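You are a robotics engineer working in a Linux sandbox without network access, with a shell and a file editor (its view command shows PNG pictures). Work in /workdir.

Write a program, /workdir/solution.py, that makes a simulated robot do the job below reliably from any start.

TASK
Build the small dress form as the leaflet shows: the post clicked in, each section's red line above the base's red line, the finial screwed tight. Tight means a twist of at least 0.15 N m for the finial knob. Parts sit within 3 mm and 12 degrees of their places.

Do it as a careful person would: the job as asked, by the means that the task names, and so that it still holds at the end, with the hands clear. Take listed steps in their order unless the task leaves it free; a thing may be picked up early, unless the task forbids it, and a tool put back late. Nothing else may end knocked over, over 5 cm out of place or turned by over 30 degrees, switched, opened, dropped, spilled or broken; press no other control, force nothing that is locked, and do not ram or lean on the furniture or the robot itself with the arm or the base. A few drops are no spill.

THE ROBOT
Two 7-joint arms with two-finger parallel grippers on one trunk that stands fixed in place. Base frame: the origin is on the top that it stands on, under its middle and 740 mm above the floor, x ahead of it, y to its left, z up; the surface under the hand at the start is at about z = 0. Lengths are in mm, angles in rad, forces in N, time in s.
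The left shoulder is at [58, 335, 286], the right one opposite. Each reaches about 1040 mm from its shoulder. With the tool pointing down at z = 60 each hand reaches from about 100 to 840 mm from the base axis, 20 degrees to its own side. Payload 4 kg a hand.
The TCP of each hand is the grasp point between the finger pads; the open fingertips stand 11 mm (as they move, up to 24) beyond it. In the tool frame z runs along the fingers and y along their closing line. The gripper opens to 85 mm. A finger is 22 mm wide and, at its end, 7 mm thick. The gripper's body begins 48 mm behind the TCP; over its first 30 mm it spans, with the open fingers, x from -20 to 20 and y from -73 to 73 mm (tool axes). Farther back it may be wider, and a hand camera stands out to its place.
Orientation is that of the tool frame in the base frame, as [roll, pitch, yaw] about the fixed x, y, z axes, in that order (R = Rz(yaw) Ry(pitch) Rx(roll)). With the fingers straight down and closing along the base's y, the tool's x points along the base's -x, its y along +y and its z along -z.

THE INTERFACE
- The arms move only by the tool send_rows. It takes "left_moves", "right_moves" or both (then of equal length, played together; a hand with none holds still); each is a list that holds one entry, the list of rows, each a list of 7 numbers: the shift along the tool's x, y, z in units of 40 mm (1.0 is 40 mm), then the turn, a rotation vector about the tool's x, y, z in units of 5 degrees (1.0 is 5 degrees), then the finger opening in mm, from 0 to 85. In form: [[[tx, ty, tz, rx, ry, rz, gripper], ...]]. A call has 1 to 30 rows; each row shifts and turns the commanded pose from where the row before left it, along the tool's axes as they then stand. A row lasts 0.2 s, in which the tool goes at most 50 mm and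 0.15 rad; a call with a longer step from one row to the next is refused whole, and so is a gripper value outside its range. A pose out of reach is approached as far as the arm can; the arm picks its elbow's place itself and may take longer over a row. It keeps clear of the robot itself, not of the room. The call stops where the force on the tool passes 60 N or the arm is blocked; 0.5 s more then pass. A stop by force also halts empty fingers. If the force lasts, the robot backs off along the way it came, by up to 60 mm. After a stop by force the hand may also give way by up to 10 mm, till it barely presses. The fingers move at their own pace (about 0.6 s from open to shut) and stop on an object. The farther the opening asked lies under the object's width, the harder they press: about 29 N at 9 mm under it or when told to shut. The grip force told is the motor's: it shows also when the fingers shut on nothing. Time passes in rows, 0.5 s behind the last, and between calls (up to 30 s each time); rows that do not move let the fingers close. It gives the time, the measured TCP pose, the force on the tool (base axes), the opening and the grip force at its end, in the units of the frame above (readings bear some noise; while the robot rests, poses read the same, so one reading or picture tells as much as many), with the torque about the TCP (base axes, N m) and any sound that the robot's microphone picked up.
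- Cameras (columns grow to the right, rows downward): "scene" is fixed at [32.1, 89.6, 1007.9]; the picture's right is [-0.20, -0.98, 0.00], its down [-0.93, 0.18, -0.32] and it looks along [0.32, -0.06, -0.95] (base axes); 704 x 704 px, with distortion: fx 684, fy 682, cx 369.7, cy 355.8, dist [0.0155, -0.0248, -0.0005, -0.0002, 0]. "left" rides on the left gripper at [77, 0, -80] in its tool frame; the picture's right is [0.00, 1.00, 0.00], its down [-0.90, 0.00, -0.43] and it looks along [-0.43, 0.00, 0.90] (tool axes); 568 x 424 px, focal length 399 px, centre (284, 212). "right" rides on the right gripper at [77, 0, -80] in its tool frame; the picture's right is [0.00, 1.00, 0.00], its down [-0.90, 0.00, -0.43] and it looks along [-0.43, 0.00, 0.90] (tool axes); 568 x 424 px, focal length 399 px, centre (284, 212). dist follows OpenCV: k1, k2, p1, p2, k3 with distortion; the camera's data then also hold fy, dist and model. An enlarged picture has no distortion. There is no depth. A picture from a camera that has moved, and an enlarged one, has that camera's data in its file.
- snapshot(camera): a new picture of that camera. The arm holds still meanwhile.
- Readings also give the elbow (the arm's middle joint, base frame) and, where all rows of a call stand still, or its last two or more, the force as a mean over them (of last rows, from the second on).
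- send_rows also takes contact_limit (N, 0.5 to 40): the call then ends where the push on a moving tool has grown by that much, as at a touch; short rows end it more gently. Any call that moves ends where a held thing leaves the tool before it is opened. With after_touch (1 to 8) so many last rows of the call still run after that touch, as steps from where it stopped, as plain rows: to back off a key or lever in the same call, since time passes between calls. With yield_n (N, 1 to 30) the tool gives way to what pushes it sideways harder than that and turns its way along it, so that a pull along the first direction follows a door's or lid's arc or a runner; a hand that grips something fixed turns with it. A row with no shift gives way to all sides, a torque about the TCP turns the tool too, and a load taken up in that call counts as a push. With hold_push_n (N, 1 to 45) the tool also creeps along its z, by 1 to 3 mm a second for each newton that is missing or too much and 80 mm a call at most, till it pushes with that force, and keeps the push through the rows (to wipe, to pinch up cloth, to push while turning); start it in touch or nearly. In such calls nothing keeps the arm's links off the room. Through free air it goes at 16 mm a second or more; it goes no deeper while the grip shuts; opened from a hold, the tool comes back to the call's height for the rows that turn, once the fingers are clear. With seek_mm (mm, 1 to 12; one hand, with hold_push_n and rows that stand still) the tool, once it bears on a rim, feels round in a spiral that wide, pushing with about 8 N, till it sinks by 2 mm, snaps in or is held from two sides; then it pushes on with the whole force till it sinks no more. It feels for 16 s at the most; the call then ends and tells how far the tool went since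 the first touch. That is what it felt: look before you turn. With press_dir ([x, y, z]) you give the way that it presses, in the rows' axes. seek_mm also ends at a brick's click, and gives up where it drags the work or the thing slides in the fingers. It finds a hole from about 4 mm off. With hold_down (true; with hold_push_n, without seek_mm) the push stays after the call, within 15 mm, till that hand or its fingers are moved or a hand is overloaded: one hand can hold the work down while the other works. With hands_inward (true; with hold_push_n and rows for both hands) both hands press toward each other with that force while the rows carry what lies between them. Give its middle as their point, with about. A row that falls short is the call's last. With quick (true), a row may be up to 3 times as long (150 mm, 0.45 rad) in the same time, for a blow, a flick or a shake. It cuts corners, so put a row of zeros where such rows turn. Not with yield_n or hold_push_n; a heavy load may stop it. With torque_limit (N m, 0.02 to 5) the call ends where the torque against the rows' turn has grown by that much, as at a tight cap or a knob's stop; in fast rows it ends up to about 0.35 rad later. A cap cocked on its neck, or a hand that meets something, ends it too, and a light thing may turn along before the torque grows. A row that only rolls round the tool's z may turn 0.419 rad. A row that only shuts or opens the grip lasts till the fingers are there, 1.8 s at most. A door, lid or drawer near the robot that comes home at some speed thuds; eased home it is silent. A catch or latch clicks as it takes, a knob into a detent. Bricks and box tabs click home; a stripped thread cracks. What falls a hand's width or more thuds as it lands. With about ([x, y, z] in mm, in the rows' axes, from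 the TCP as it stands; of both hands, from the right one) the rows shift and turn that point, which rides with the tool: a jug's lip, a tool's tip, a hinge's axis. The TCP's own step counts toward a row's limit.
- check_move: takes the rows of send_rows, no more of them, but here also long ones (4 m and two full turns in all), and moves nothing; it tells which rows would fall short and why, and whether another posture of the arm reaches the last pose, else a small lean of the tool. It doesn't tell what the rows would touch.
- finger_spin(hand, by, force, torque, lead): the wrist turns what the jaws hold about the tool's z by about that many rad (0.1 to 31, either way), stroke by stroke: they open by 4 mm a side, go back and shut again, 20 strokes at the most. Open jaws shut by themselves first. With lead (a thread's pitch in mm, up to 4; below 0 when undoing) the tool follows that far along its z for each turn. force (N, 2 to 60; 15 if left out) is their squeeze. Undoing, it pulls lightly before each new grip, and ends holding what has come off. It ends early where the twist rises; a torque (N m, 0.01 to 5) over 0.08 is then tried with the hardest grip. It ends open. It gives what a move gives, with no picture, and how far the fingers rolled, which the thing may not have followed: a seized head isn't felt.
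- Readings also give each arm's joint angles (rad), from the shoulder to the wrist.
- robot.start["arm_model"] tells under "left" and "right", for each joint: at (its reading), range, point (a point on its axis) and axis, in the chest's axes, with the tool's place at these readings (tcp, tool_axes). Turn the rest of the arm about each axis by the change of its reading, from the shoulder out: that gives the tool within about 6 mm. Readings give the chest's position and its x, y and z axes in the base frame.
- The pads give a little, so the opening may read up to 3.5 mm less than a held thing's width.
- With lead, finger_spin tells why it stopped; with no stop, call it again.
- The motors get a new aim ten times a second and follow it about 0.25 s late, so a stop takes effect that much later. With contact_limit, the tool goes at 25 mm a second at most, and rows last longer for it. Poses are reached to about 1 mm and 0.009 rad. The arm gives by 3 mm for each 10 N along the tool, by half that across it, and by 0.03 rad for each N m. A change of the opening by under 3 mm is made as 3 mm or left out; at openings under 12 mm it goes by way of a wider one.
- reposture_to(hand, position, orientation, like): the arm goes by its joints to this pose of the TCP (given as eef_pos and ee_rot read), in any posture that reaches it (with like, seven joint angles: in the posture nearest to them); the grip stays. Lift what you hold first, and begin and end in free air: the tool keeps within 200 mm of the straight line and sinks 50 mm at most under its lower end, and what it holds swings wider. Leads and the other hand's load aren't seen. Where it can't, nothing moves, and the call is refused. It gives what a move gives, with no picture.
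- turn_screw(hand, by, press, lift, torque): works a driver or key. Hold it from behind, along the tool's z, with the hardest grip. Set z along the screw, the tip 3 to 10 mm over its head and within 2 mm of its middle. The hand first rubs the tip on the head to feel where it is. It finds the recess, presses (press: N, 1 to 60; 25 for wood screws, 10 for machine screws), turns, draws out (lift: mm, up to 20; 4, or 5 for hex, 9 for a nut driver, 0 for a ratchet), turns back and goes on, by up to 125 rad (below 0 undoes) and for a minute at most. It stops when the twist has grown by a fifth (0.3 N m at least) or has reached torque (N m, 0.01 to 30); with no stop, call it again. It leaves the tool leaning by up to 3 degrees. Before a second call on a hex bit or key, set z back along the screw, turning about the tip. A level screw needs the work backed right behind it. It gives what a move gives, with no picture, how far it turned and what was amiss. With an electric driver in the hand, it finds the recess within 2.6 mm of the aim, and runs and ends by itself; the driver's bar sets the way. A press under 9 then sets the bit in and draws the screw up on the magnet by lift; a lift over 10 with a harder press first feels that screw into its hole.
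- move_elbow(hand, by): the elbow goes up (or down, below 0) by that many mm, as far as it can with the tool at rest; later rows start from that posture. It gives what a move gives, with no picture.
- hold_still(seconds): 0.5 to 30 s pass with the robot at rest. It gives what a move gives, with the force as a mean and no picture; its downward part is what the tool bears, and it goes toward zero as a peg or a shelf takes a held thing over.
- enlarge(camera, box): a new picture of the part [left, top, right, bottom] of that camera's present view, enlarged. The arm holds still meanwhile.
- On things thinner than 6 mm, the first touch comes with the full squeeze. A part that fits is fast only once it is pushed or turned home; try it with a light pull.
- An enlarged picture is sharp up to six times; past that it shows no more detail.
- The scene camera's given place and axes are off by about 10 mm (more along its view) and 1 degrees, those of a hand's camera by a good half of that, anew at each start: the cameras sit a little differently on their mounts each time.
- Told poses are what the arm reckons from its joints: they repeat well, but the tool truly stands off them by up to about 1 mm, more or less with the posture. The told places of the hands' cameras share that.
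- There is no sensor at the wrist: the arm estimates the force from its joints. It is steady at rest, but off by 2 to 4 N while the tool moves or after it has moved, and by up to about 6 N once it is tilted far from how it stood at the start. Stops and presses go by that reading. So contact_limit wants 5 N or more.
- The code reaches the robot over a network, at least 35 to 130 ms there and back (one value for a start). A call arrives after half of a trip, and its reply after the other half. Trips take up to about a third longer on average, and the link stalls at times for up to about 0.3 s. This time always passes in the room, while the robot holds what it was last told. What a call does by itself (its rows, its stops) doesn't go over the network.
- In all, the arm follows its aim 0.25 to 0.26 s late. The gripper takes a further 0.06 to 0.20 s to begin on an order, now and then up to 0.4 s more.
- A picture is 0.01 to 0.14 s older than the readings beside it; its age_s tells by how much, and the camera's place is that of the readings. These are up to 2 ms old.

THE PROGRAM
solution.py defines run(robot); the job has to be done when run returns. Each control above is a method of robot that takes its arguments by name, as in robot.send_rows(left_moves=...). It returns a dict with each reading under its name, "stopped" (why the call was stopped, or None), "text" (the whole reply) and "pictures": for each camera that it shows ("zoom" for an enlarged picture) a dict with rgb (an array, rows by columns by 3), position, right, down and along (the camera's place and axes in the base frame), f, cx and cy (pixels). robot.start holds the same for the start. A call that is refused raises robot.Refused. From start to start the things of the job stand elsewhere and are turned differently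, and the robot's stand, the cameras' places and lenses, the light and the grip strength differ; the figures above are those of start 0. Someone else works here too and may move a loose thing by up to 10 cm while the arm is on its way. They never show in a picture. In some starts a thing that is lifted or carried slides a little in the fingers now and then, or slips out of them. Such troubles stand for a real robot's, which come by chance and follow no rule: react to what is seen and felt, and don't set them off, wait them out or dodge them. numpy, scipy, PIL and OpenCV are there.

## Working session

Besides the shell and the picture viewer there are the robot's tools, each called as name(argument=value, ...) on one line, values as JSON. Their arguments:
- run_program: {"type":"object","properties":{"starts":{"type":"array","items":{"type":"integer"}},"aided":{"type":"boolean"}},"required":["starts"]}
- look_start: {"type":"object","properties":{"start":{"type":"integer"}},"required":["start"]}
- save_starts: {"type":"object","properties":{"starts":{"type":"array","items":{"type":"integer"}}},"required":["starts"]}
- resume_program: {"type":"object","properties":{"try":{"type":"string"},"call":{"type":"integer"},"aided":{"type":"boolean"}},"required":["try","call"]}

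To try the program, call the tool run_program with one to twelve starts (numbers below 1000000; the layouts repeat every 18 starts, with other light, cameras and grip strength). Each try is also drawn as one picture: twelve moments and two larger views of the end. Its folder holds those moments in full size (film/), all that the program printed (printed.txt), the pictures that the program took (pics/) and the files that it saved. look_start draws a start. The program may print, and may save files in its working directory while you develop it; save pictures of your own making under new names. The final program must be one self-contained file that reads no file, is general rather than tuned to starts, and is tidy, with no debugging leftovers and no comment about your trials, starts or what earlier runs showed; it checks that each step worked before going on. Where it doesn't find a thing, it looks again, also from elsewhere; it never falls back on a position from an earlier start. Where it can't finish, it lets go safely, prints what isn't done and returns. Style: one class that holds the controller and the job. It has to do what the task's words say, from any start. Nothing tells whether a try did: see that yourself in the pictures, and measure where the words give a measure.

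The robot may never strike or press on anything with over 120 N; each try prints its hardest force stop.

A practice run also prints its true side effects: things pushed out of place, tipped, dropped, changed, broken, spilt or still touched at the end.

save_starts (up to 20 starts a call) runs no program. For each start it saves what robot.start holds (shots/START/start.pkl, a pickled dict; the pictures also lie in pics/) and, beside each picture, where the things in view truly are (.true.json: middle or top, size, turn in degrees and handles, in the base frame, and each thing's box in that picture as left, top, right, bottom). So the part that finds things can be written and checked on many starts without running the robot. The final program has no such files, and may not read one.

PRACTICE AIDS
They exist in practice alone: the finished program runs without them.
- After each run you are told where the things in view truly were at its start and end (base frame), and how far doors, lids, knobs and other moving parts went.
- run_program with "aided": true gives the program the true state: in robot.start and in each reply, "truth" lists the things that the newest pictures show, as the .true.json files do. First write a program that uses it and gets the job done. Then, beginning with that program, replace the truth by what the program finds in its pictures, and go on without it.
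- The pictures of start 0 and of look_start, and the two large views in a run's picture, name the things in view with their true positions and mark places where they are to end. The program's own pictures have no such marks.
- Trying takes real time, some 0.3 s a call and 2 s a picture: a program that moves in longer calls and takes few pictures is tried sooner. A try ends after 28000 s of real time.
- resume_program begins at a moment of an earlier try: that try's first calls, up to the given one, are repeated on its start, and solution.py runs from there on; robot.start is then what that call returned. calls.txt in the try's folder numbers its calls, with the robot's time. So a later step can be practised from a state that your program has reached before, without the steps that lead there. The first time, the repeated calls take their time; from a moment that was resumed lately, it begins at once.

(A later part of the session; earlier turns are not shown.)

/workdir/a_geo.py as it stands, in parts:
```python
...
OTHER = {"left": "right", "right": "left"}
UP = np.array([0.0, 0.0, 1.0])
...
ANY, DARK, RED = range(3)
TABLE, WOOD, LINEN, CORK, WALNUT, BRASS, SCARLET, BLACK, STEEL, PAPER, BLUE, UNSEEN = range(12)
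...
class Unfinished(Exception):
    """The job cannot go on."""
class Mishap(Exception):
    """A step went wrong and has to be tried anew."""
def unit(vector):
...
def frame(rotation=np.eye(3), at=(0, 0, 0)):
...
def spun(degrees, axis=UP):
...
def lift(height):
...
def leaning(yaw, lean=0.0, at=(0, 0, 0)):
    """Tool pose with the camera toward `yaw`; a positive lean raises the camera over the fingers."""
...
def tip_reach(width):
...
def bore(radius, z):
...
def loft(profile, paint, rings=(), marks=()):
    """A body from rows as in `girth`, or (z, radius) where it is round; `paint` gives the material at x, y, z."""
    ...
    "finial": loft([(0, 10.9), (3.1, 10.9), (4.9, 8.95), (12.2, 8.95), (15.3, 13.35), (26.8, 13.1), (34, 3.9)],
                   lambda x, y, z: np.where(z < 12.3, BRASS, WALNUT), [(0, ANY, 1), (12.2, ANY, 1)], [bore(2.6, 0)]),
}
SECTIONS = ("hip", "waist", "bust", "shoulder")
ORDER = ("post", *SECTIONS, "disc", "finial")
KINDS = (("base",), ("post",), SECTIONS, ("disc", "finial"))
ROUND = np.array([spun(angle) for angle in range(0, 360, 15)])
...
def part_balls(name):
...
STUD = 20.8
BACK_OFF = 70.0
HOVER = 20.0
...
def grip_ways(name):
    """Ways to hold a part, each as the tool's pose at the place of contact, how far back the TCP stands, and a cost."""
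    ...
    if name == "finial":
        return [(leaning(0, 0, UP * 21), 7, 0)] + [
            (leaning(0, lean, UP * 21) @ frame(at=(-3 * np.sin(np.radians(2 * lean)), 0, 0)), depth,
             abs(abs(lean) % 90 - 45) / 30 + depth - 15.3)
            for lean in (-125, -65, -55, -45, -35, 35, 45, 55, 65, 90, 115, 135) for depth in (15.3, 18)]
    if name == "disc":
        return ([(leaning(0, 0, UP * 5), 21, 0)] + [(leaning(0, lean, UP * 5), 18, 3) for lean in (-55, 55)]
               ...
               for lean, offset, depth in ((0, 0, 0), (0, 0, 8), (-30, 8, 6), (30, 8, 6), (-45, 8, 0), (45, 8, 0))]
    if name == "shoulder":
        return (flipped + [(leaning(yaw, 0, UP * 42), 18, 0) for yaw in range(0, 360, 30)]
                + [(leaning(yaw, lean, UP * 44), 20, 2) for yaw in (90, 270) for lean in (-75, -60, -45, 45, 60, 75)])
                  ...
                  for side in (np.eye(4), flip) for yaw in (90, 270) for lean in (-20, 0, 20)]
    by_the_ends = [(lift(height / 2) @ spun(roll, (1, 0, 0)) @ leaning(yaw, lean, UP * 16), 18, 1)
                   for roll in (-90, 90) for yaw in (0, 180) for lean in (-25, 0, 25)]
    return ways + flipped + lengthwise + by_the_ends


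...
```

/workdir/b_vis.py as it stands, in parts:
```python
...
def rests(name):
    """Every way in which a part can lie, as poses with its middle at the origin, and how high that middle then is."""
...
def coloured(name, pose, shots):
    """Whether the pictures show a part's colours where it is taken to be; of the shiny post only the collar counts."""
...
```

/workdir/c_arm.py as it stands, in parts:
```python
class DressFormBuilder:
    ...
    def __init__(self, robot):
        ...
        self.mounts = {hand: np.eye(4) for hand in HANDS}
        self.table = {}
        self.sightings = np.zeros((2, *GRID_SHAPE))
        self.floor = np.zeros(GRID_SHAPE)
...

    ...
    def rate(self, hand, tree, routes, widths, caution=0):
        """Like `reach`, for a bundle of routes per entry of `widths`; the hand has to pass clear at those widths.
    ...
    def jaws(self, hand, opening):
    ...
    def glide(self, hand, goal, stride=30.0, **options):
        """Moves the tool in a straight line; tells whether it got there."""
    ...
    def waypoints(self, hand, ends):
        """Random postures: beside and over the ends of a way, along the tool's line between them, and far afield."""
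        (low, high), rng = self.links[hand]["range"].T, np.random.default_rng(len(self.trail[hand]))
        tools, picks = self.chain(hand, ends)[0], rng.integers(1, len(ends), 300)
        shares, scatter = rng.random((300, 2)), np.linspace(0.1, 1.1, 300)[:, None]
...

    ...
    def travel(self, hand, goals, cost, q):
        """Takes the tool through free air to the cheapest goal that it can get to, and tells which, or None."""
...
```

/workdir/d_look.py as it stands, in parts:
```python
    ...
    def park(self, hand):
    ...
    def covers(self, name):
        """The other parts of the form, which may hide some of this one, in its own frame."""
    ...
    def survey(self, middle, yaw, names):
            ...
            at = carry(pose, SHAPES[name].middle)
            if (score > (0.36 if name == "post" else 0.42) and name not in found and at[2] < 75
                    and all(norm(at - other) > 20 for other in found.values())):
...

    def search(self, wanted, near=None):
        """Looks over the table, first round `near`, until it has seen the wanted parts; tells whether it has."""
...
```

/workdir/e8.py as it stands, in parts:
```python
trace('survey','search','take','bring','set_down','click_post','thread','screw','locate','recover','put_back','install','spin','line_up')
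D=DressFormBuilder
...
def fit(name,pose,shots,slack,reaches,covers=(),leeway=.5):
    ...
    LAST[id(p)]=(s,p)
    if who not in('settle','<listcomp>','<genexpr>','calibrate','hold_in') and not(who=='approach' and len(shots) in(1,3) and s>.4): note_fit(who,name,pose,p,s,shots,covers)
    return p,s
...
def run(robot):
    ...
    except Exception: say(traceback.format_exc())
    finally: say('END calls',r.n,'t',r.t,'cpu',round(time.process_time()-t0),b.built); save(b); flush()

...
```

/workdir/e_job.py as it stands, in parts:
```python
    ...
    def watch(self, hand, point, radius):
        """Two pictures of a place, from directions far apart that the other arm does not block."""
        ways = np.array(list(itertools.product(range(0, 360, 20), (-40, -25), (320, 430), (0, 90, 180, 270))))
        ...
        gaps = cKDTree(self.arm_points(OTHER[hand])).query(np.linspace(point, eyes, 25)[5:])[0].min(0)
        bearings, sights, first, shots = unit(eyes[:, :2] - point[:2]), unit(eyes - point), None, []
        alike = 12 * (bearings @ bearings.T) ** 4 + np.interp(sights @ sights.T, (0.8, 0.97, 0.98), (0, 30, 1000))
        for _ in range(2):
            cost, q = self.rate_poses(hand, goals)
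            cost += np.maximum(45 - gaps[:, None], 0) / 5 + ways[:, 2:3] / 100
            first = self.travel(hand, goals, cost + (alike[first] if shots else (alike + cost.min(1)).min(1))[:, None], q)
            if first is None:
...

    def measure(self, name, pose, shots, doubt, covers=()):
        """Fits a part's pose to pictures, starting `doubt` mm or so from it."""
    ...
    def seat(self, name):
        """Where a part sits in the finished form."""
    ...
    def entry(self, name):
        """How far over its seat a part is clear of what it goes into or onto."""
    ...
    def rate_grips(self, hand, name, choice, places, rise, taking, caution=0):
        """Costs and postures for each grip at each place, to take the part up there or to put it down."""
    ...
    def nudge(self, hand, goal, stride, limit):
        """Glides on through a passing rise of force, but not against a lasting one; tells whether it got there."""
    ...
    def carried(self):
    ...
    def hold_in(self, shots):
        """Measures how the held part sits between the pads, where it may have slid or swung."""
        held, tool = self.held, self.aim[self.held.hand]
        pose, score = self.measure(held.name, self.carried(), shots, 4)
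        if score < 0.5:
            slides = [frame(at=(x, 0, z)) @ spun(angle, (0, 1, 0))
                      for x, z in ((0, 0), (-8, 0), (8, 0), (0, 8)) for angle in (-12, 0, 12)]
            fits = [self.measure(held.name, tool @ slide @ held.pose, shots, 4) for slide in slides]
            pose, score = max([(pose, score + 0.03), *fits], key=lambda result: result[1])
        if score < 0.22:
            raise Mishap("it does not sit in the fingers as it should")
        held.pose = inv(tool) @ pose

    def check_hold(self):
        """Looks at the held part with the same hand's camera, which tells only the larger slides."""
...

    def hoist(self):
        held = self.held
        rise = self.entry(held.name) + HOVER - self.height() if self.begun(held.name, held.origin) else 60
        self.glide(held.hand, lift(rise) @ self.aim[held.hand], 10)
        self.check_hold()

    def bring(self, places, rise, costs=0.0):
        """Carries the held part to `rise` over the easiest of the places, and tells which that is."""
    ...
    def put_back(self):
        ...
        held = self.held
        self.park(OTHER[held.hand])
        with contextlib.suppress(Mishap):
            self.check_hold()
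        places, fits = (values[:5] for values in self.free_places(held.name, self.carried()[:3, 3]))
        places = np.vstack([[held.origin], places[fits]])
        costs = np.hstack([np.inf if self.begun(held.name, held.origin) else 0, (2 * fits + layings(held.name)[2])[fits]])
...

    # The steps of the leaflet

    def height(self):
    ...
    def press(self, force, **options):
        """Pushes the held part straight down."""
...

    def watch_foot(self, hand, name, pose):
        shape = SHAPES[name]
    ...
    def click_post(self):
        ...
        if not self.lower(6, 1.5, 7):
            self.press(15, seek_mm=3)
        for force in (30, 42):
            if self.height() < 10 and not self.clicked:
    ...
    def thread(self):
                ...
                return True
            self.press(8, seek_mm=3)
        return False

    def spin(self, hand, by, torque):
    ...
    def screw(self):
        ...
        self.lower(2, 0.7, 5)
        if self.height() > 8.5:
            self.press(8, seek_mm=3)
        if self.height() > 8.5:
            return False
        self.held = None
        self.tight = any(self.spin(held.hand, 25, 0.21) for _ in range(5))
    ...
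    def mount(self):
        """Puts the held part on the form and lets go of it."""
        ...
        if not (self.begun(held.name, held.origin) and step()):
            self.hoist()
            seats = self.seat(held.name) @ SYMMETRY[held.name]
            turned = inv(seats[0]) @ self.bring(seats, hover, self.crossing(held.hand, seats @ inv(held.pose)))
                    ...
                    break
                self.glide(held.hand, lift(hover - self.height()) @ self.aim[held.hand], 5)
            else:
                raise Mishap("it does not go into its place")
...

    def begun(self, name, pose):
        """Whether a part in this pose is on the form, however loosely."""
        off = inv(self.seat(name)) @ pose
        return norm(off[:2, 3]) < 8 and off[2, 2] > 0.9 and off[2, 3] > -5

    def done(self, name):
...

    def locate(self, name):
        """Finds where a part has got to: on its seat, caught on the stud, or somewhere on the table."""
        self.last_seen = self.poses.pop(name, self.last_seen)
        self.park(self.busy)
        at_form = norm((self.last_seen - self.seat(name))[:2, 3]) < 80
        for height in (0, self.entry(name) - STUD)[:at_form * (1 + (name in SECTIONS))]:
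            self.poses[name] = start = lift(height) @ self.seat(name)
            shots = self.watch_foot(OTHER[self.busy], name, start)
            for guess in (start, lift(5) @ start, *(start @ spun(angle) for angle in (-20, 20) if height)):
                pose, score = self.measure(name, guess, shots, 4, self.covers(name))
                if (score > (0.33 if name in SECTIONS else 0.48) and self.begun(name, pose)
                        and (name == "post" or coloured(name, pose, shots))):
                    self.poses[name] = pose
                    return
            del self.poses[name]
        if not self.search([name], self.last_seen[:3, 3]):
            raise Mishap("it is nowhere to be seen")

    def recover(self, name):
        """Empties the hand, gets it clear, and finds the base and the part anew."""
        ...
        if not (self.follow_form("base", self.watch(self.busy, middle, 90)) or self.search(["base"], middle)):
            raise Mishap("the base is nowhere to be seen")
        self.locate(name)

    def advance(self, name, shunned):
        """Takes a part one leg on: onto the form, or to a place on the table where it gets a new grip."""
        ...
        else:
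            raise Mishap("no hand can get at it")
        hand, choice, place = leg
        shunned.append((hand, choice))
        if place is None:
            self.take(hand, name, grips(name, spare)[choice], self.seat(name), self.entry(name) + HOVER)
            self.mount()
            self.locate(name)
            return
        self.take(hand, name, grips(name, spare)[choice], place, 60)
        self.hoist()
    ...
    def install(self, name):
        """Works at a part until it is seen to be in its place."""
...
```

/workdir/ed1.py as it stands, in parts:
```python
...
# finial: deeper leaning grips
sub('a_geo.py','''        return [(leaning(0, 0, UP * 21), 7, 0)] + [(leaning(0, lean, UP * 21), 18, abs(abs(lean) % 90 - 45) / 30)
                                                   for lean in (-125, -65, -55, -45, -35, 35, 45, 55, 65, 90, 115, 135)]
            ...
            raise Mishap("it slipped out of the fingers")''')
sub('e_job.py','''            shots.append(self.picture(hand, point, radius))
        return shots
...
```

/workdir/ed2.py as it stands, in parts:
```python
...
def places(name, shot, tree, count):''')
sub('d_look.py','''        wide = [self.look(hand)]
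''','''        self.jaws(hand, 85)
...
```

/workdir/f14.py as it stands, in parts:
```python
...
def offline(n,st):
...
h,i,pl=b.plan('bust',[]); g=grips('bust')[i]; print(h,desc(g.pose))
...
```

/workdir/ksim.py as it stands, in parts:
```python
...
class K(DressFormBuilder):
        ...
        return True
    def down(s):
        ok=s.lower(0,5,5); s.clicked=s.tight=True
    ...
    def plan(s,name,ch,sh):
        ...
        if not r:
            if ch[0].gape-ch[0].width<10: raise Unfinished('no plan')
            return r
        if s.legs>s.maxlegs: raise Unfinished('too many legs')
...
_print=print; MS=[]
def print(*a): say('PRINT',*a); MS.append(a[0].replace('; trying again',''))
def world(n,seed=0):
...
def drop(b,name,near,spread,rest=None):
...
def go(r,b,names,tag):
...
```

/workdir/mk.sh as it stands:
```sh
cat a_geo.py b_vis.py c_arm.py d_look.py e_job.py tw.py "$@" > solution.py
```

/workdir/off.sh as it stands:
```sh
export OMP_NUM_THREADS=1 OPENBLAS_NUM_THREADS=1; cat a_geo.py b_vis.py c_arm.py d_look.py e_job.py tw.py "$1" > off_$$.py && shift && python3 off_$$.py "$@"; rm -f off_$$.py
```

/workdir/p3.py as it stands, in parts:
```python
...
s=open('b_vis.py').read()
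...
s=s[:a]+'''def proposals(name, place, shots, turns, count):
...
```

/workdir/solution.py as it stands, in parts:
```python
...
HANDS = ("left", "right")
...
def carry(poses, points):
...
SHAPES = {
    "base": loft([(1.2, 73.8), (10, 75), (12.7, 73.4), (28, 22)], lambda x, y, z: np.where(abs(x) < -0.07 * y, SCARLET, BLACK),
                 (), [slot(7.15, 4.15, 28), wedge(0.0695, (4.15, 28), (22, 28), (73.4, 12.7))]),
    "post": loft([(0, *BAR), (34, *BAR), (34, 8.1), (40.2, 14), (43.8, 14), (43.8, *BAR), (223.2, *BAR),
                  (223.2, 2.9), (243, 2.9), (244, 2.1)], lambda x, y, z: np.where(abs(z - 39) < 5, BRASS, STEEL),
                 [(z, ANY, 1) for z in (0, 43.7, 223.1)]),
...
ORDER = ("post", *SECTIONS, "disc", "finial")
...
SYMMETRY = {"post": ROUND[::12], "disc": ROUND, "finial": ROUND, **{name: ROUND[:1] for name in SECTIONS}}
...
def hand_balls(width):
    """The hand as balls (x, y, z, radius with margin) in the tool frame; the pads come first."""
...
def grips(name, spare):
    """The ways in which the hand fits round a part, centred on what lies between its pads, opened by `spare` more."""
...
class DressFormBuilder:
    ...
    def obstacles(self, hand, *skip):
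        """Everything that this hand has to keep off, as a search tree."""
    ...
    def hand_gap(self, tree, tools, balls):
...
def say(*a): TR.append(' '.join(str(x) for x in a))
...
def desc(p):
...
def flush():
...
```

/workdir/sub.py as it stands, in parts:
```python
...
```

```bash
cd /workdir && cat > ed4.py <<'EOF'
from sub import sub
sub('d_look.py','(0.36 if name == "post" else 0.42)','(0.3 if name == "post" else 0.42)')
sub('a_geo.py','''[(0, ANY, 1), (12.2, ANY, 1)], [bore(2.6, 0)]),
''','''[(0, ANY, 1), (12.2, ANY, 1)], [bore(2.6, 0)]),
    "finger": loft([(-60, 10, 16, 2, 8), (-12, 10, 10, 2, 8), (0, 10, 4, 2, 8)], lambda x, y, z: BLACK, [(0, ANY, 1)]),
''')
sub('e_job.py','''        bearings, sights, first, shots = unit(eyes[:, :2] - point[:2]), unit(eyes - point), None, []
''','''        bearings, sights, first, shots = unit(eyes[:, :2] - point[:2]), unit(eyes - point), None, []
        blind = np.maximum(45 - gaps, 0) / 5 + ways[:, 2] / 100
        if self.held:
            blind += 20 * np.maximum(np.abs(sights @ self.aim[self.held.hand][:3, 1]) - 0.55, 0)
''')
sub('e_job.py','''            cost += np.maximum(45 - gaps[:, None], 0) / 5 + ways[:, 2:3] / 100
''','''            cost += blind[:, None]
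''')
sub('e_job.py','''from directions far apart that the other arm does not block."""''','''from directions far apart that neither the other arm nor its fingers block."""''')
sub('e_job.py','''        held, tool = self.held, self.aim[self.held.hand]
        pose, score = self.measure(held.name, self.carried(), shots, 4)
        if score < 0.5:
            slides = [frame(at=(x, 0, z)) @ spun(angle, (0, 1, 0))
                      for x, z in ((0, 0), (-8, 0), (8, 0), (0, 8)) for angle in (-12, 0, 12)]
            fits = [self.measure(held.name, tool @ slide @ held.pose, shots, 4) for slide in slides]
            pose, score = max([(pose, score + 0.03), *fits], key=lambda result: result[1])
''','''        held, tool = self.held, self.aim[self.held.hand]
        tips = [spun(angle) @ frame(at=(0, held.width / 2 + 3, tip_reach(held.width))) for angle in (0, 180)]

        def slid(x, z, angle):
            start = frame(at=(x, 0, z)) @ spun(angle, (0, 1, 0)) @ held.pose
            return self.measure(held.name, tool @ start, shots, 4, [("finger", inv(start) @ tip) for tip in tips])

        pose, score = slid(0, 0, 0)
        if score < 0.5:
            fits = [slid(x, z, angle) for x, z in ((0, 0), (-8, 0), (8, 0), (0, 8), (0, -8)) for angle in (-12, 0, 12)]
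            pose, score = max([(pose, score + 0.03), *fits], key=lambda result: result[1])
''')
sub('e_job.py','''    def watch_foot(self''','''    def seek(self, force):
        """Feels round for the way in; tells whether the part is still in line, as a small one may swing in the fingers."""
        self.press(force, seek_mm=3)
        if self.held.name in KINDS[-1]:
            self.check_hold()
        return self.begun(self.held.name, self.carried())

    def watch_foot(self''')
sub('e_job.py','''            self.press(15, seek_mm=3)
''','''            self.seek(15)
''')
sub('e_job.py','''            self.press(8, seek_mm=3)
        return False
''','''            if not self.seek(8):
                break
        return False
''')
sub('e_job.py','''        if self.height() > 8.5:
            self.press(8, seek_mm=3)
        if self.height() > 8.5:
            return False
''','''        if self.height() > 8.5 and not (self.seek(8) and self.height() < 8.5):
            return False
''')
sub('e_job.py','''    def hoist(self):
        held = self.held
        rise = self.entry(held.name) + HOVER - self.height() if self.begun(held.name, held.origin) else 60
        self.glide(held.hand, lift(rise) @ self.aim[held.hand], 10)
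        self.check_hold()
''','''    def hoist(self, least=0):
        """Raises the held part by at least so much, and off the form if it is on it."""
        held = self.held
        rise = max(least, self.at_form(held.name, self.carried(), 25) * (self.entry(held.name) + HOVER - self.height()))
        self.glide(held.hand, lift(rise) @ self.aim[held.hand], 10)
''')
sub('e_job.py','''        self.park(OTHER[held.hand])
        with contextlib.suppress(Mishap):
            self.check_hold()
''','''        self.park(OTHER[held.hand])
        self.hoist()
        with contextlib.suppress(Mishap):
            self.check_hold()
''')
sub('e_job.py','''            self.hoist()
            seats =''','''            self.hoist(60)
            self.check_hold()
            seats =''')
sub('e_job.py','''                self.glide(held.hand, lift(hover - self.height()) @ self.aim[held.hand], 5)
''','''                self.hoist()
''')
sub('e_job.py','''        self.hoist()
        place = self.bring(''','''        self.hoist(60)
        self.check_hold()
        place = self.bring(''')
sub('e_job.py','''    def begun(self, name, pose):
        """Whether a part in this pose is on the form, however loosely."""
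        off = inv(self.seat(name)) @ pose
        return norm(off[:2, 3]) < 8 and off[2, 2] > 0.9 and off[2, 3] > -5
''','''    def at_form(self, name, pose, distance):
        return norm((pose - self.seat(name))[:2, 3]) < distance

    def begun(self, name, pose):
        """Whether a part in this pose is on the form, however loosely."""
        return self.at_form(name, pose, 8) and pose[2, 2] > 0.9 and (pose - self.seat(name))[2, 3] > -5
''')
old=open('e_job.py').read(); a=old.index('    def locate(self'); b=old.index('    def recover(self')
sub('e_job.py',old[a:b],'''    def locate(self, name):
        """Looks for a part that was last at the form, on its seat or caught on the stud; tells whether it is there."""
        self.last_seen = self.poses.pop(name, self.last_seen)
        self.park(self.busy)
        for height in (0, self.entry(name) - STUD)[:self.at_form(name, self.last_seen, 80) * (1 + (name in SECTIONS))]:
            self.poses[name] = start = lift(height) @ self.seat(name)
            shots = self.watch_foot(OTHER[self.busy], name, start)
            for guess in (start, lift(5) @ start, *(start @ spun(angle) for angle in (-20, 20) if height)):
                pose, score = self.measure(name, guess, shots, 4, self.covers(name))
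                if (score > (0.33 if name in SECTIONS else 0.48) and self.begun(name, pose)
                        and (name == "post" or coloured(name, pose, shots))):
                    self.poses[name] = pose
                    return True
            del self.poses[name]
        return False

''')
sub('e_job.py','''            raise Mishap("the base is nowhere to be seen")
        self.locate(name)
''','''            raise Mishap("the base is nowhere to be seen")
        if not (self.locate(name) or self.search([name], self.last_seen[:3, 3])):
            raise Mishap("it is nowhere to be seen")
''')
sub('e_job.py','''            self.mount()
            self.locate(name)
''','''            self.mount()
            if not self.locate(name):
                raise Mishap("it is not seen on the form")
''')
EOF
python3 ed4.py; grep -n "def place" -A8 d_look.py | head -12
```

```text
70:    def place(self, name, pose):
71-        """Notes where a part is. The base stands level, and what is built on it goes along."""
72-        if name == "base":
73-            pose = frame(at=pose[:3, 3] * [1, 1, 0]) @ spun(np.degrees(np.arctan2(pose[1, 0], pose[0, 0])))
74-            self.poses.update({other: pose @ relative for other, relative in self.covers(name)})
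75-        self.poses[name] = pose
76-
77-    def calibrate(self, hand):
78-        """Finds how the camera sits on the hand, from views of the base all round; tells whether they agree."""
```

```bash
cd /workdir && python3 - <<'EOF'
from sub import sub
sub('e_job.py','self.at_form(name, self.last_seen, 80)','self.at_form(name, self.last_seen, 200)')
EOF
cat > rs.sh <<'EOF'
# sh rs.sh 041_start51 disc [last]  -> solution.py resumes at that part's install
n=${1##*start}
cat e8.py > e9.py
cat >> e9.py <<EOT
def run(robot):
    import traceback
    r,b=boot(robot,$n,'$1/state_$2.pkl'); t0=time.process_time()
    try:
        for name in ORDER[ORDER.index('$2'):ORDER.index('${3:-finial}')+1]: b.install(name)
    except Exception: say(traceback.format_exc())
    finally: say('END calls',r.n,'t',r.t,'cpu',round(time.process_time()-t0),b.built); save(b); flush()
EOT
sh mk.sh e9.py; grep "install $2" runs/$1/trace.txt
EOF
sh rs.sh 041_start51 disc; python3 -c "import ast;ast.parse(open('solution.py').read())"; cat > g4.py <<'EOF'
exec(open('ksim.py').read())
K.maxlegs=7
for a in map(int,sys.argv[1:]):
    n=(a*5)%18; name=ORDER[a%7]; r,b=world(n,a)
    for o in ORDER[:a%7]: b.poses[o]=b.seat(o); b.built.append(o)
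    u=b.rng.random(); near=u*carry(b.poses[name],SHAPES[name].middle)+(1-u)*b.poses['base'][:3,3]
    b.poses[name]=P=drop(b,name,near,130); _print(a,name,pd(name,P),'base',b.poses['base'][:2,3])
    for h in HANDS: b.park(h)
    tree=b.obstacles('left',name); out=[]
    for g in grips(name,9):
        tools=P@SYMMETRY[name]@g.pose
        gap=np.min([b.hand_gap(tree,tools,hand_balls(round(w))) for w in (g.width,g.gape)],0); k=gap.argmax()
        bl=hand_balls(round(g.gape)); c=carry(tools[k],bl[:,:3]); d,i=tree.query(c); j=(d-bl[:,3]).argmin()
        out.append((gap[k],desc(tools[k]),desc(g.pose),(d-bl[:,3]).min().round(1),tree.data[i[j]].round(),[b.rate_grips(h,name,[g],P@SYMMETRY[name],60,True)[0].min().round(1) for h in HANDS]))
    for o in sorted(out,key=lambda o:-o[0])[:4]: _print('   ',round(o[0],1),*o[1:5],*o[5])
EOF
sh off.sh g4.py 7 70 19 68 82 67 81
```

```text
[447 t980] install disc
7 post [ 277.4 -129.7   11.3] tilt 92.0 yaw -119.0 base [279. -25.]
    -0.2 y151 L-7 [ 312. -149.   35.] y90 L85 [ -0. -22.  82.] 30.3 [ 329. -200.   27.] inf inf
    -0.9 y-29 L17 [ 239. -108.   31.] y90 L-75 [  0.  21. 166.] -0.9 [246. -92.  11.] inf inf
    -0.9 y151 L-17 [ 239. -108.   31.] y90 L75 [ -0. -21. 166.] -0.9 [246. -92.  11.] inf inf
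    -1.1 y151 L-27 [ 235. -106.   30.] y90 L65 [ -0. -20. 169.] -1.1 [246. -92.   7.] inf inf
70 post [190.6 -38.5  11.3] tilt 92.0 yaw -103.7 base [215.  55.]
    -0.2 y166 L-7 [229. -48.  35.] y90 L85 [ -0. -22.  82.] 9.8 [228. -18.  11.] inf inf
    -1.6 y-14 L17 [225. -47.  34.] y90 L-75 [ 0. 21. 86.] 9.6 [228. -18.  11.] inf inf
    -1.6 y166 L-17 [225. -47.  34.] y90 L75 [ -0. -21.  86.] 9.6 [228. -18.  11.] inf inf
    -2.9 y-14 L27 [222. -46.  32.] y90 L-65 [ 0. 20. 89.] 9.5 [228. -18.  11.] inf inf
19 disc [ 89.6 -46.7  16. ] tilt 90.0 yaw -17.8 base [198. -42.]
    -1.3 y-108 L-36 [ 83. -55.  30.] y0 L55 [-15.   0.  15.] -1.3 [ 14. -48.  66.] inf inf
    -1.3 y72 L36 [ 83. -55.  30.] y0 L-55 [15.  0. 15.] -1.3 [ 14. -48.  66.] inf inf
    -3.6 y-108 L-41 [ 81. -65.  26.] y0 L50 [-10.   0.  25.] 8.8 [ 23. -41.  44.] inf inf
    -3.6 y72 L41 [ 81. -65.  26.] y0 L-50 [10.  0. 25.] 8.8 [ 23. -41.  44.] inf inf
68 disc [ 428.8 -183.4   16. ] tilt 90.0 yaw -96.6 base [366. -93.]
    4.2 y-7 L36 [ 418. -186.   30.] y0 L-55 [15.  0. 15.] 4.2 [ 375. -118.  101.] inf inf
    4.2 y173 L-36 [ 418. -186.   30.] y0 L55 [-15.   0.  15.] 4.2 [ 375. -118.  101.] inf inf
    -3.6 y-7 L41 [ 408. -184.   26.] y0 L-50 [10.  0. 25.] 0.3 [ 359. -118.   89.] inf inf
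    -3.6 y173 L-41 [ 408. -184.   26.] y0 L50 [-10.   0.  25.] 0.3 [ 359. -118.   89.] inf inf
82 disc [ 168.5 -434.5   16. ] tilt 90.0 yaw -75.8 base [ 353. -133.]
    24.0 y14 L36 [ 159. -441.   30.] y0 L-55 [15.  0. 15.] 24.0 [  75. -381.  103.] inf inf
    24.0 y-166 L-36 [ 159. -441.   30.] y0 L55 [-15.   0.  15.] 24.0 [  75. -381.  103.] inf inf
    1.1 y14 L40 [ 149. -440.   26.] y0 L-50 [10.  0. 25.] 1.1 [  75. -381.   71.] inf inf
    1.1 y-166 L-40 [ 149. -440.   26.] y0 L50 [-10.   0.  25.] 1.1 [  75. -381.   71.] inf inf
67 shoulder [568.4 288.1  18.9] tilt 104.0 yaw 147.9 base [351. -42.]
    -4.1 y58 L29 [553. 263.  32.] y-90 L-75 [ -0. -19.  49.] -4.1 [517. 170. 101.] inf inf
    -9.0 y-122 L-29 [553. 263.  32.] y90 L75 [ -0. -19.  49.] -9.0 [503. 160.  73.] inf inf
    -16.2 y58 L44 [551. 260.  28.] y-90 L-60 [ -0. -17.  54.] -16.2 [521. 170. 110.] inf inf
    -17.9 y-122 L-44 [551. 260.  28.] y90 L60 [ -0. -17.  54.] -17.9 [489. 150.  46.] inf inf
81 shoulder [434.1 125.3  27.9] tilt 104.0 yaw -89.3 base [317. -36.]
    -2.8 y-179 L29 [463. 126.  41.] y-90 L-75 [ -0. -19.  49.] -2.8 [571. 120. 110.] inf inf
    -27.1 y1 L-29 [463. 126.  41.] y90 L75 [ -0. -19.  49.] -27.1 [590. 160. 146.] inf inf
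    -33.5 y-89 L-0 [422. 125.  31.] y-180 L180 [ 0. -0. 11.] 4.8 [324.   7.  61.] inf inf
    -33.5 y91 L-0 [422. 125.  31.] y0 L-180 [ 0. -0. 11.] 35.3 [322.  38.  11.] inf inf
```

resume_program(try="041_start51", call=447)

```text
start 51: the program ran to its end; ended at 1855 s after 339 calls; force stops 0; side effects: none; picture: runs/042_start51/film.png
truly, at the start (base frame, mm): dress form base middle [342.0, -41.0, 14.0], turned -89.0 degrees; hip section middle [175.0, 272.0, 29.0], turned 133.0 degrees; waist section middle [400.0, 167.0, 32.0], turned 79.0 degrees; bust section middle [168.0, 161.0, 26.0], turned -17.0 degrees; shoulder section middle [373.0, 314.0, 33.0], turned 141.0 degrees; neck disc middle [206.0, -159.0, 14.0], turned 171.0 degrees; form post middle [320.0, -301.0, 27.0], turned -5.0 degrees; finial knob middle [200.0, -361.0, 22.0], turned -37.0 degrees; dress form leaflet middle [558.0, -51.0, 133.0], turned -93.0 degrees; torso parts board middle [300.0, 222.0, 5.0], turned -90.0 degrees; blue sample shorts middle [299.0, 493.0, 31.0], its own corners (two of the hem, then the upper outer ends) [[258.0, 453.0, 1.0], [385.0, 481.0, 2.0], [349.0, 530.0, 2.0], [214.0, 540.0, 1.0]], the middle of its top edge [303.0, 601.0, 4.0], 23% lying open; post parts board middle [275.0, -296.0, 14.0], turned -95.0 degrees
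truly, at the end (base frame, mm): dress form base middle [342.0, -41.0, 14.0], turned -89.0 degrees; hip section middle [343.0, -41.0, 77.0], turned -87.0 degrees; waist section middle [342.0, -41.0, 122.0], turned -85.0 degrees; bust section middle [339.0, -42.0, 165.0], turned -88.0 degrees; shoulder section middle [341.0, -42.0, 210.0], turned -89.0 degrees; neck disc middle [342.0, -42.0, 239.0], turned -161.0 degrees; form post middle [342.0, -41.0, 132.0], turned 91.0 degrees; finial knob middle [194.0, -309.0, 26.0], turned 67.0 degrees; blue sample shorts middle [299.0, 493.0, 31.0], its own corners (two of the hem, then the upper outer ends) [[258.0, 453.0, 1.0], [385.0, 481.0, 2.0], [349.0, 530.0, 2.0], [214.0, 540.0, 1.0]], the middle of its top edge [303.0, 601.0, 4.0], 23% lying open
```

```bash
cd /workdir && grep -v "\->\|steer\|^\[.*survey" runs/042_start51/trace.txt | cut -c1-150 | head -70; tail -12 runs/042_start51/trace.txt | cut -c1-150
```

```text
[0 t0] install disc
  plan left y0 L0 [ 0.  0. 26.] w 32.0 50 None
[2 t987] take left disc . . 40.19999999999999
    fit 0 approach disc 2 0.87 [-0.15 -1.9  -1.73  2.22  1.65  0.  ] [ 205.5 -159.2   13. ] tilt 0.7 yaw -129.7
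    fit 1 approach disc 4 0.89 [ 0.01  0.03  0.01  0.03  0.29 -0.  ] [ 205.6 -159.3   13.1] tilt 0.9 yaw -129.8
    jaws 0 31.7 27.5
    fit 2 check_hold disc 1 0.96 [-0.42 -0.    0.54 -0.89  0.4   0.  ] [ 206.4 -159.    74.3] tilt 0.5 yaw -129.8
[19 t1015] bring . 40.19999999999999 .
    carry len 478 chord 273 z [ 95. 300.] max 337 joints 11.7
[44 t1066] line_up .
    fit 3 line_up post 2 0.80 [ 1.21  0.13 -0.01 -0.    0.    0.  ] [342.6 -41.9 132. ] tilt 0.0 yaw -88.5
    fit 5 slid disc 2 0.33 [ -0.66  -0.21  -0.56  -2.51 -10.4    0.02] [342.4 -40.1 278.4] tilt 10.7 yaw -103.2
    fit 6 slid disc 2 0.22 [-0.36 -0.5   0.51  5.8   5.14  0.01] [343.1 -36.1 280. ] tilt 18.1 yaw -103.2
    fit 7 slid disc 2 0.33 [ -0.66  -0.21  -0.56  -2.51 -10.4    0.02] [342.4 -40.1 278.4] tilt 10.7 yaw -103.2
    fit 8 slid disc 2 0.49 [ 0.22 -1.21  4.83 10.93 -6.77  0.01] [340.5 -44.  284.2] tilt 21.7 yaw -104.1
    fit 9 slid disc 2 0.62 [ 2.12 -3.88  5.85 -0.23 -8.71 -0.  ] [340.8 -31.  284.7] tilt 3.3 yaw -103.5
    fit 10 slid disc 2 0.50 [ -0.48   2.95   0.9    5.01 -19.44  -0.04] [347.3 -33.3 279.9] tilt 20.1 yaw -104.4
    fit 11 slid disc 2 0.56 [ 3.3   2.66  2.6   8.38 -7.95  0.03] [345.3 -40.5 282.7] tilt 21.6 yaw -104.1
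    fit 12 slid disc 2 0.30 [ 2.87  0.16 -0.13 -1.31 17.19  0.1 ] [341.1 -46.9 278.8] tilt 29.2 yaw -103.6
    fit 13 slid disc 2 0.30 [ 0.95  1.2  -1.16 -5.4   8.99  0.03] [341.5 -49.7 277.8] tilt 10.5 yaw -103.9
    fit 14 slid disc 2 0.37 [ 3.69  1.97 -5.49 -1.91  2.17 -0.  ] [340.4 -57.8 274.9] tilt 10.0 yaw -103.5
    fit 15 slid disc 2 0.25 [ 1.45  0.03  1.67  2.04  4.58 -0.01] [343.1 -38.2 272.8] tilt 16.7 yaw -103.4
    fit 16 slid disc 2 0.39 [  1.95   1.71  -2.34  -6.2  -10.44  -0.01] [343.6 -43.1 268.7] tilt 12.1 yaw -102.9
    fit 17 slid disc 2 0.39 [-0.07  0.75 -1.63 -4.01  0.28  0.  ] [342.1 -45.4 269.9] tilt 12.4 yaw -103.5
    fit 18 slid disc 2 0.92 [  5.     1.16   2.52  -0.32 -10.93   0.  ] [343.3 -42.1 288.9] tilt 1.1 yaw -103.4
    fit 19 slid disc 2 0.90 [ 1.11  1.15  1.88 -0.23  1.05 -0.  ] [343.3 -42.1 288.9] tilt 1.1 yaw -103.5
    fit 20 slid disc 2 0.56 [-3.05  1.54  0.11  0.15  3.07 -0.01] [343.6 -42.4 286.9] tilt 8.9 yaw -103.5
    fit 21 hold_in disc 2 0.73 [ 1.1   1.16  9.88 -0.32  1.08  0.03] [343.3 -42.1 288.9] tilt 1.1 yaw -103.4
    fit 23 line_up post 2 0.83 [ 0.24 -0.35 -0.34  0.   -0.    0.  ] [342.2 -42.2 131.7] tilt 0.0 yaw -88.5
    fit 25 slid disc 2 0.91 [ 0.69 -0.44 -0.33  0.3  -0.08 -0.  ] [342.  -42.5 278.7] tilt 0.3 yaw -103.5
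    fit 26 hold_in disc 2 0.74 [ 0.69 -0.44 -0.33  0.3  -0.08 -0.  ] [342.  -42.5 278.7] tilt 0.3 yaw -103.5
[60 t1116] thread
    release [342.25 -42.18 230.8 ] [1.6, 0.6, 6.0]
[64 t1124] locate disc
    fit 28 locate disc 2 0.66 [-0.18  0.09  0.59  2.35  3.23 -0.  ] [342.3 -42.  239.4] tilt 4.0 yaw -88.4
TRUE disc [] want [342.2 -42.2 238.8] tilt 0.0 yaw -88.5
[71 t1142] install finial
  plan right y0 L45 [-13.   0.  30.] w 26.7 45 [ 236. -260.   26.] tilt 0.0 yaw 135.0
[73 t1150] take right finial . . 60
    fit 30 approach finial 2 0.90 [ 0.75  2.71 -3.27 -0.57 -3.13  0.  ] [ 201.1 -358.5   22.3] tilt 90.2 yaw 62.8
    fit 31 approach finial 4 0.86 [-0.01 -0.    0.   -0.57  0.06 -0.  ] [ 201.3 -358.6   22.4] tilt 90.7 yaw 78.2
    jaws 0 26.4 27.7
    fit 32 check_hold finial 1 0.98 [-0.23 -0.01  0.29  0.35 -0.81 -0.  ] [ 201.7 -358.8   82.3] tilt 90.1 yaw 57.9
[89 t1192] bring . 60
    carry len 105 chord 103 z [95. 99.] max 99 joints 3.7
     ! 99 1214.0 send_rows ['stopped in row 5 (right hand): the held thing left the tool; the commanded pose is now the measured one']
PRINT finial: it slipped out of the fingers; trying again
[99 t1214] recover finial
    fit 33 recover base 2 0.76 [-1.57  0.48 -0.11 -0.01 -0.   -0.05] [342.7 -40.6  13.9] tilt 0.0 yaw -88.5
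[108 t1241] locate finial
[110 t1248] search ['finial'] [ 229. -269.   68.]
    rec finial 3 0.81 [ 266.5 -331.1   24.1] tilt 142.5 yaw -159.6
  plan right y0 L-125 [14. -0. 15.] w 26.7 45 [ 251.2 -322.6   22.5] tilt 82.0 yaw -60.0
[122 t1269] take right finial . . 60
    fit 34 approach finial 2 0.79 [-1.47 -0.68  0.54  0.99 -0.77  0.  ] [ 266.1 -330.1   23.5] tilt 143.2 yaw -31.5
    fit 35 approach finial 4 0.76 [ 0.47  0.03 -0.77  0.13 -1.18  0.  ] [ 266.1 -330.1   24.3] tilt 144.3 yaw -31.5
    jaws 0 26.4 28.1
    fit 36 check_hold finial 1 0.82 [0.25 0.24 0.14 2.28 1.78 0.  ] [ 266.2 -330.7   85.1] tilt 142.2 yaw -31.3
[139 t1308] bring . 60
    carry len 29 chord 23 z [95. 96.] max 101 joints 4.3
    fit 37 check_hold finial 1 0.88 [0.27 0.26 0.42 2.33 1.93 0.  ] [ 251.6 -322.    82.8] tilt 80.1 yaw -59.5
[153 t1337] set_down .
     ! 155 1342.7 send_rows ['stopped in row 10 (right hand): contact']
     ! 157 1345.5 send_rows ['stopped in row 7 (right hand): contact']
    release [ 259.61 -337.19   19.97] [1.8, -1.7, 2.0]
[159 t1348] search ['finial'] [ 260. -337.   20.]
    rec finial 3 0.82 [ 250.9 -324.1   21.5] tilt 78.0 yaw 31.6
  plan left y0 L-45 [13.  0. 30.] w 26.7 45 [ 220. -244.   26.] tilt 0.0 yaw 120.0
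[172 t1371] take left finial . . 60
    fit 38 approach finial 2 0.90 [-3.21 -1.12  0.7   0.37 -1.88 -0.  ] [ 248.7 -323.9   20.4] tilt 79.8 yaw -11.1
                                                                    ~~~~~~~~~^^^^^^
  File "solution.py", line 1731, in ins
    save(s,f'state_{name}.pkl'); _ins(s,name); say('TRUE',name,tru(s,name),'want',pd(name,s.seat(name)))
                                 ~~~~^^^^^^^^
  File "solution.py", line 1668, in w
    say(f'[{s.robot.n} t{s.robot.t:.0f}]',_n,*map(show,a)); r=_f(s,*a,**k)
                                                              ~~^^^^^^^^^^
  File "solution.py", line 1564, in install
    raise Unfinished(f"{name}: {mishap}") from None
<run_path>.Unfinished: finial: no hand can get at it

END calls 339 t 1855.0 cpu 397 ['post', 'hip', 'waist', 'bust', 'shoulder', 'disc']
```

```bash
cd /workdir && grep -v "\->\|steer\|^\[.*survey\|slid" runs/042_start51/trace.txt | cut -c1-150 | sed -n 54,90p; cat > f30.py <<'EOF'
exec(open('f14.py').read().split("b=offline")[0])
import sys
d=sys.argv[1]; n=int(d.split('start')[1]); name=sys.argv[2]
b=offline(n%18,d+'/state.pkl')
P=b.poses[name]; print(pd(name,P))
tree=b.obstacles('left',name); out=[]
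for g in grips(name,9):
    tools=P@SYMMETRY[name]@g.pose
    gap=np.min([b.hand_gap(tree,tools,hand_balls(round(w))) for w in (g.width,g.gape)],0); k=gap.argmax()
    bl=hand_balls(round(g.gape)); c=carry(tools[k],bl[:,:3]); d,i=tree.query(c); j=(d-bl[:,3]).argmin()
    out.append((gap[k],desc(tools[k]),desc(g.pose),bl[j],tree.data[i[j]].round(),[b.rate_grips(h,name,[g],P@SYMMETRY[name],60,True)[0].min().round(1) for h in HANDS]))
for o in sorted(out,key=lambda o:-o[0])[:6]: print(round(o[0],1),*o[1:5],*o[5])
EOF
sh off.sh f30.py runs/042_start51 finial
```

```text
    fit 39 approach finial 4 0.89 [ 0.19  0.03  0.1   0.13 -0.12 -0.  ] [ 248.8 -323.7   20.8] tilt 79.7 yaw -11.2
    jaws 0 26.9 27.9
    fit 40 check_hold finial 1 0.92 [-1.51 -0.1  -0.43 -1.93  0.01 -0.  ] [ 249.3 -325.6   78.1] tilt 80.1 yaw -11.2
[190 t1413] bring . 60
    carry len 94 chord 88 z [93. 99.] max 99 joints 3.6
PRINT finial: it slipped out of the fingers; trying again
[192 t1420] recover finial
    fit 41 recover base 2 0.74 [ 0.84 -1.63  1.26 -0.01  0.01 -0.03] [341.1 -41.5  15.3] tilt 0.0 yaw -88.5
[201 t1442] locate finial
[203 t1449] search ['finial'] [ 246. -291.   60.]
    rec finial 3 0.79 [ 195.3 -310.8   24.8] tilt 179.4 yaw 75.8
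  no plan
  no plan
PRINT finial: no hand can get at it; trying again
[216 t1470] recover finial
    fit 42 recover base 2 0.68 [-0.5   0.2   1.22 -0.01 -0.    0.11] [341.3 -41.   15.2] tilt 0.0 yaw -88.4
[226 t1521] locate finial
[228 t1528] search ['finial'] [ 195. -311.   43.]
    rec finial 3 0.79 [ 195.2 -310.7   24.9] tilt 179.6 yaw 69.4
  no plan
  no plan
PRINT finial: no hand can get at it; trying again
[241 t1548] recover finial
    fit 43 recover base 2 0.68 [ 0.14  0.38  1.08 -0.   -0.01  0.01] [341.6 -41.1  15.1] tilt 0.0 yaw -88.4
[250 t1598] locate finial
[252 t1605] search ['finial'] [ 195. -311.   43.]
    rec finial 3 0.78 [ 195.2 -310.7   24.5] tilt 179.5 yaw 74.2
  no plan
  no plan
PRINT finial: no hand can get at it; trying again
[265 t1625] recover finial
    fit 44 recover base 2 0.70 [ 0.31 -0.43  1.4  -0.01 -0.01  0.  ] [341.2 -41.4  15.4] tilt 0.0 yaw -88.4
[274 t1674] locate finial
[277 t1684] search ['finial'] [ 195. -311.   43.]
    rec finial 3 0.77 [ 195.2 -311.    24.5] tilt 179.2 yaw -162.0
  no plan
  no plan
[ 195.2 -310.8   26. ] tilt 179.7 yaw 73.5
-0.4 y-107 L-45 [ 191. -325.   33.] y0 L135 [-15.  -0.  10.] [ 10.  62. -75.  13.] [ 109. -349.   76.] inf inf
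-1.2 y73 L55 [ 191. -326.   30.] y0 L-125 [16. -0. 13.] [-10. -62. -75.  13.] [ 101. -365.   62.] inf inf
-2.3 y-107 L-45 [ 192. -323.   31.] y0 L135 [-13.  -0.  12.] [-10.  62. -75.  13.] [ 111. -338.   85.] inf inf
-2.8 y73 L55 [ 191. -324.   29.] y0 L-125 [14. -0. 15.] [-10. -62. -75.  13.] [ 101. -365.   62.] inf inf
-33.3 y-107 L-65 [ 190. -327.   28.] y0 L115 [-17.  -0.  15.] [-10.  62. -75.  13.] [ 101. -365.   62.] inf inf
-34.5 y-107 L-65 [ 191. -325.   26.] y0 L115 [-15.  -0.  17.] [-10.  62. -75.  13.] [ 101. -365.   62.] inf inf
```

```bash
cd /workdir && cat > ed5.py <<'EOF'
from sub import sub
sub('a_geo.py','''        return [(leaning(0, 0, UP * 21), 7, 0)] + [
            (leaning(0, lean, UP * 21) @ frame(at=(-3 * np.sin(np.radians(2 * lean)), 0, 0)), depth,
             abs(abs(lean) % 90 - 45) / 30 + depth - 15.3)
            for lean in (-125, -65, -55, -45, -35, 35, 45, 55, 65, 90, 115, 135) for depth in (15.3, 18)]
''','''        return [(leaning(0, 0, UP * 21), 7, 0), (leaning(0, 180, UP * 21), 15, 1)] + [
            (leaning(0, lean, UP * 21) @ frame(at=(-offset * np.sin(np.radians(2 * lean)), 0, 0)), depth,
             abs(abs(lean) % 90 - 45) / 30 + 3 - offset)
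            for lean in (-135, -125, -65, -55, -45, -35, 35, 45, 55, 65, 90, 115, 135) for offset, depth in ((3, 15.3), (0, 18.5))]
''')
sub('a_geo.py','''    if name == "shoulder":
        return (flipped + [''','''    by_the_ends = [(lift(height / 2) @ spun(roll, (1, 0, 0)) @ leaning(yaw, lean, UP * 16 * (name != "shoulder")), 18, 1)
                   for roll in (-90, 90) for yaw in (0, 180) for lean in (-25, 0, 25)]
    if name == "shoulder":
        return (flipped + by_the_ends + [''')
sub('a_geo.py','''    by_the_ends = [(lift(height / 2) @ spun(roll, (1, 0, 0)) @ leaning(yaw, lean, UP * 16), 18, 1)
                   for roll in (-90, 90) for yaw in (0, 180) for lean in (-25, 0, 25)]
''','')
sub('e_job.py','''        if score < 0.5:
            fits''','''        if score < 0.7:
            fits''')
sub('e_job.py','''    # The steps of the leaflet
''','''    def shove(self, name):
        """Pushes a part that lies where no hand can grip it toward open ground, with the shut fingers."""
        pose, tree = self.poses[name], self.obstacles("left", name)
        skin, routes, costs = carry(pose, SHAPES[name].skin), [], []
        middle, low = skin.mean(0), skin[:, 2].min()
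        for heading in ROUND[::2, :3, 0]:
            push, behind = frame(at=70 * heading), middle + heading * (((skin - middle) @ heading).min() - 20)
            ends = [frame(at=distance * heading + 6 * UP) @ pose for distance in (20, 50)]
            cost = (norm(ends[1][:2, 3] - (340, 0)) / 40 - np.minimum(self.hand_gap(tree, np.array(ends), part_balls(name)), 80).sum() / 10
                    + 3 * self.chance.random())
            for height, yaw, lean in itertools.product((4, 9, 18), range(0, 360, 45), (0, 30)):
                if height < np.ptp(skin[:, 2]):
                    tool = leaning(yaw, lean, (*behind[:2], low + height)) @ lift(-tip_reach(0))
                    routes.append([tool @ lift(-BACK_OFF), tool, push @ tool, push @ tool @ lift(-BACK_OFF)])
                    costs.append(cost + height / 10)
        routes = np.array(routes)
        costs = np.where(self.hand_gap(cKDTree(skin), routes[:, 1], hand_balls(0)) > 1, costs, np.inf)
        rated = {hand: self.rate(hand, self.obstacles(hand, name), routes[None], [[0]]) for hand in HANDS}
        self.busy = hand = min(HANDS, key=lambda hand: (rated[hand][0][0] + costs[:, None]).min())
        self.jaws(hand, 0)
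        way = self.travel(hand, routes[:, 0], rated[hand][0][0] + costs[:, None], rated[hand][1][0])
        if way is not None:
            if self.nudge(hand, routes[way, 1], 5, 8):
                self.nudge(hand, routes[way, 2], 4, 8)
            self.glide(hand, self.aim[hand] @ lift(-BACK_OFF), 12)

    # The steps of the leaflet
''')
sub('e_job.py','''        else:
            raise Mishap("no hand can get at it")
''','''        else:
            if not self.begun(name, self.poses[name]):
                self.shove(name)
            raise Mishap("no hand can grip it where it lies")
''')
sub('c_arm.py','''        self.table = {}
''','''        self.chance = np.random.default_rng(0)
        self.table = {}
''')
sub('c_arm.py','''        (low, high), rng = self.links[hand]["range"].T, np.random.default_rng(len(self.trail[hand]))
''','''        (low, high), rng = self.links[hand]["range"].T, self.chance
''')
sub('e8.py','''"'settle',''','''"'slid','settle',''') if False else None
sub('e8.py',"""who not in('settle',""","""who not in('slid','settle',""")
sub('e8.py',"""'spin','line_up')""","""'spin','line_up','shove')""")
EOF
python3 ed5.py; cat > f31.py <<'EOF'
for n in ORDER: print(n,len(grips(n,18)),len(grip_ways(n)))
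for n in ('finial','disc'):
    t,h=rests(n); print(n,[(round(np.degrees(np.arccos(p[2,2]))),round(x,1)) for p,x in zip(t[::24],h[::24])])
EOF
sh off.sh f31.py; sh off.sh f30.py runs/042_start51 finial; grep -n "install finial" runs/042_start51/trace.txt; grep -c . runs/042_start51/calls.txt; tail -3 runs/042_start51/calls.txt
```

```text
post 72 72
hip 82 98
waist 98 98
bust 90 98
shoulder 48 48
disc 9 9
finial 28 28
finial [(0, np.float64(15.4)), (82, np.float64(13.2)), (142, np.float64(17.1)), (180, np.float64(18.6))]
disc [(0, np.float64(5.3)), (90, np.float64(16.0))]
[ 195.2 -310.8   26. ] tilt 179.7 yaw 73.5
44.0 y118 L45 [ 201. -322.   35.] y0 L-135 [13. -0.  8.] [ 10.   -38.   -23.39  13.  ] [ 112. -338.   53.] 0.6 0.7
44.0 y-92 L55 [ 196. -296.   33.] y0 L-125 [15. -0. 10.] [ 10.    46.   -40.59  13.  ] [  98. -293.   58.] 0.8 1.0
44.0 y-62 L-45 [ 201. -322.   35.] y0 L135 [-13.  -0.   8.] [  85.    0. -105.   28.] [ 301. -378.   25.] 0.8 0.5
25.3 y58 L-0 [ 195. -311.   37.] y0 L180 [-0. -0.  6.] [   0.    0. -250.   56.] [ 115. -315.  289.] 1.0 inf
-2.3 y-107 L-45 [ 192. -323.   31.] y0 L135 [-13.  -0.  12.] [-10.  62. -75.  13.] [ 111. -338.   85.] inf inf
-2.3 y73 L45 [ 192. -323.   31.] y0 L-135 [13. -0. 12.] [ 10. -62. -75.  13.] [ 111. -338.   85.] inf inf
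45:[71 t1142] install finial
786
784 1849.5 s enlarge
785 1853.0 s reposture_to
786 1855.0 s reposture_to
```

```bash
cd /workdir && cat e8.py > e9.py && cat >> e9.py <<'EOF'
def run(robot):
    import traceback
    r,b=boot(robot,51,'042_start51/state.pkl'); t0=time.process_time()
    try:
        b.shove('finial'); say('cpu',time.process_time()-t0); b.last_seen=b.poses.pop('finial'); b.install('finial')
    except Exception: say(traceback.format_exc())
    finally: say('END calls',r.n,'t',r.t,'cpu',round(time.process_time()-t0),b.built); save(b); flush()
EOF
sh mk.sh e9.py; python3 - <<'EOF'
from sub import sub
sub('ksim.py','''            if ch[0].gape-ch[0].width<10: raise Unfinished('no plan')
''','')
sub('ksim.py','''    def down(s):''','''    def shove(s,name):
        t0=time.process_time(); s.robot.f={h:0 for h in HANDS}; g=s.nudge; moved=[]
        def nudge(h,goal,*a):
            a0=s.aim[h][:3,3].copy(); r=g(h,goal,*a); moved.append(s.aim[h][:3,3]-a0); return r
        s.nudge=nudge; super().shove(name); del s.nudge
        if len(moved)>1: s.world[name]=frame(at=moved[1]*5/7*[1,1,0])@s.world[name]
        MS.append(f'shove {moved[1].round() if len(moved)>1 else None} cpu {time.process_time()-t0:.0f}')
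    def down(s):''')
EOF
cat > g5.py <<'EOF'
exec(open('ksim.py').read())
K.maxlegs=7
for a in map(int,sys.argv[1:]):
    n=(a*5)%18; name=ORDER[a%7]; r,b=world(n,a)
    for o in ORDER[:a%7]: b.poses[o]=b.seat(o); b.built.append(o)
    u=b.rng.random(); near=u*carry(b.poses[name],SHAPES[name].middle)+(1-u)*b.poses['base'][:3,3]
    b.poses[name]=drop(b,name,near,130); d=pd(name,b.poses[name])
    go(r,b,[name],f'd{a} L{n} {name} {d}')
EOF
(sh off.sh g5.py 20 68 67 70 > v/o1.txt 2>&1 &); sleep 1; (sh off.sh g5.py 81 82 19 7 > v/o2.txt 2>&1 &)
```

```text
(no output)
```

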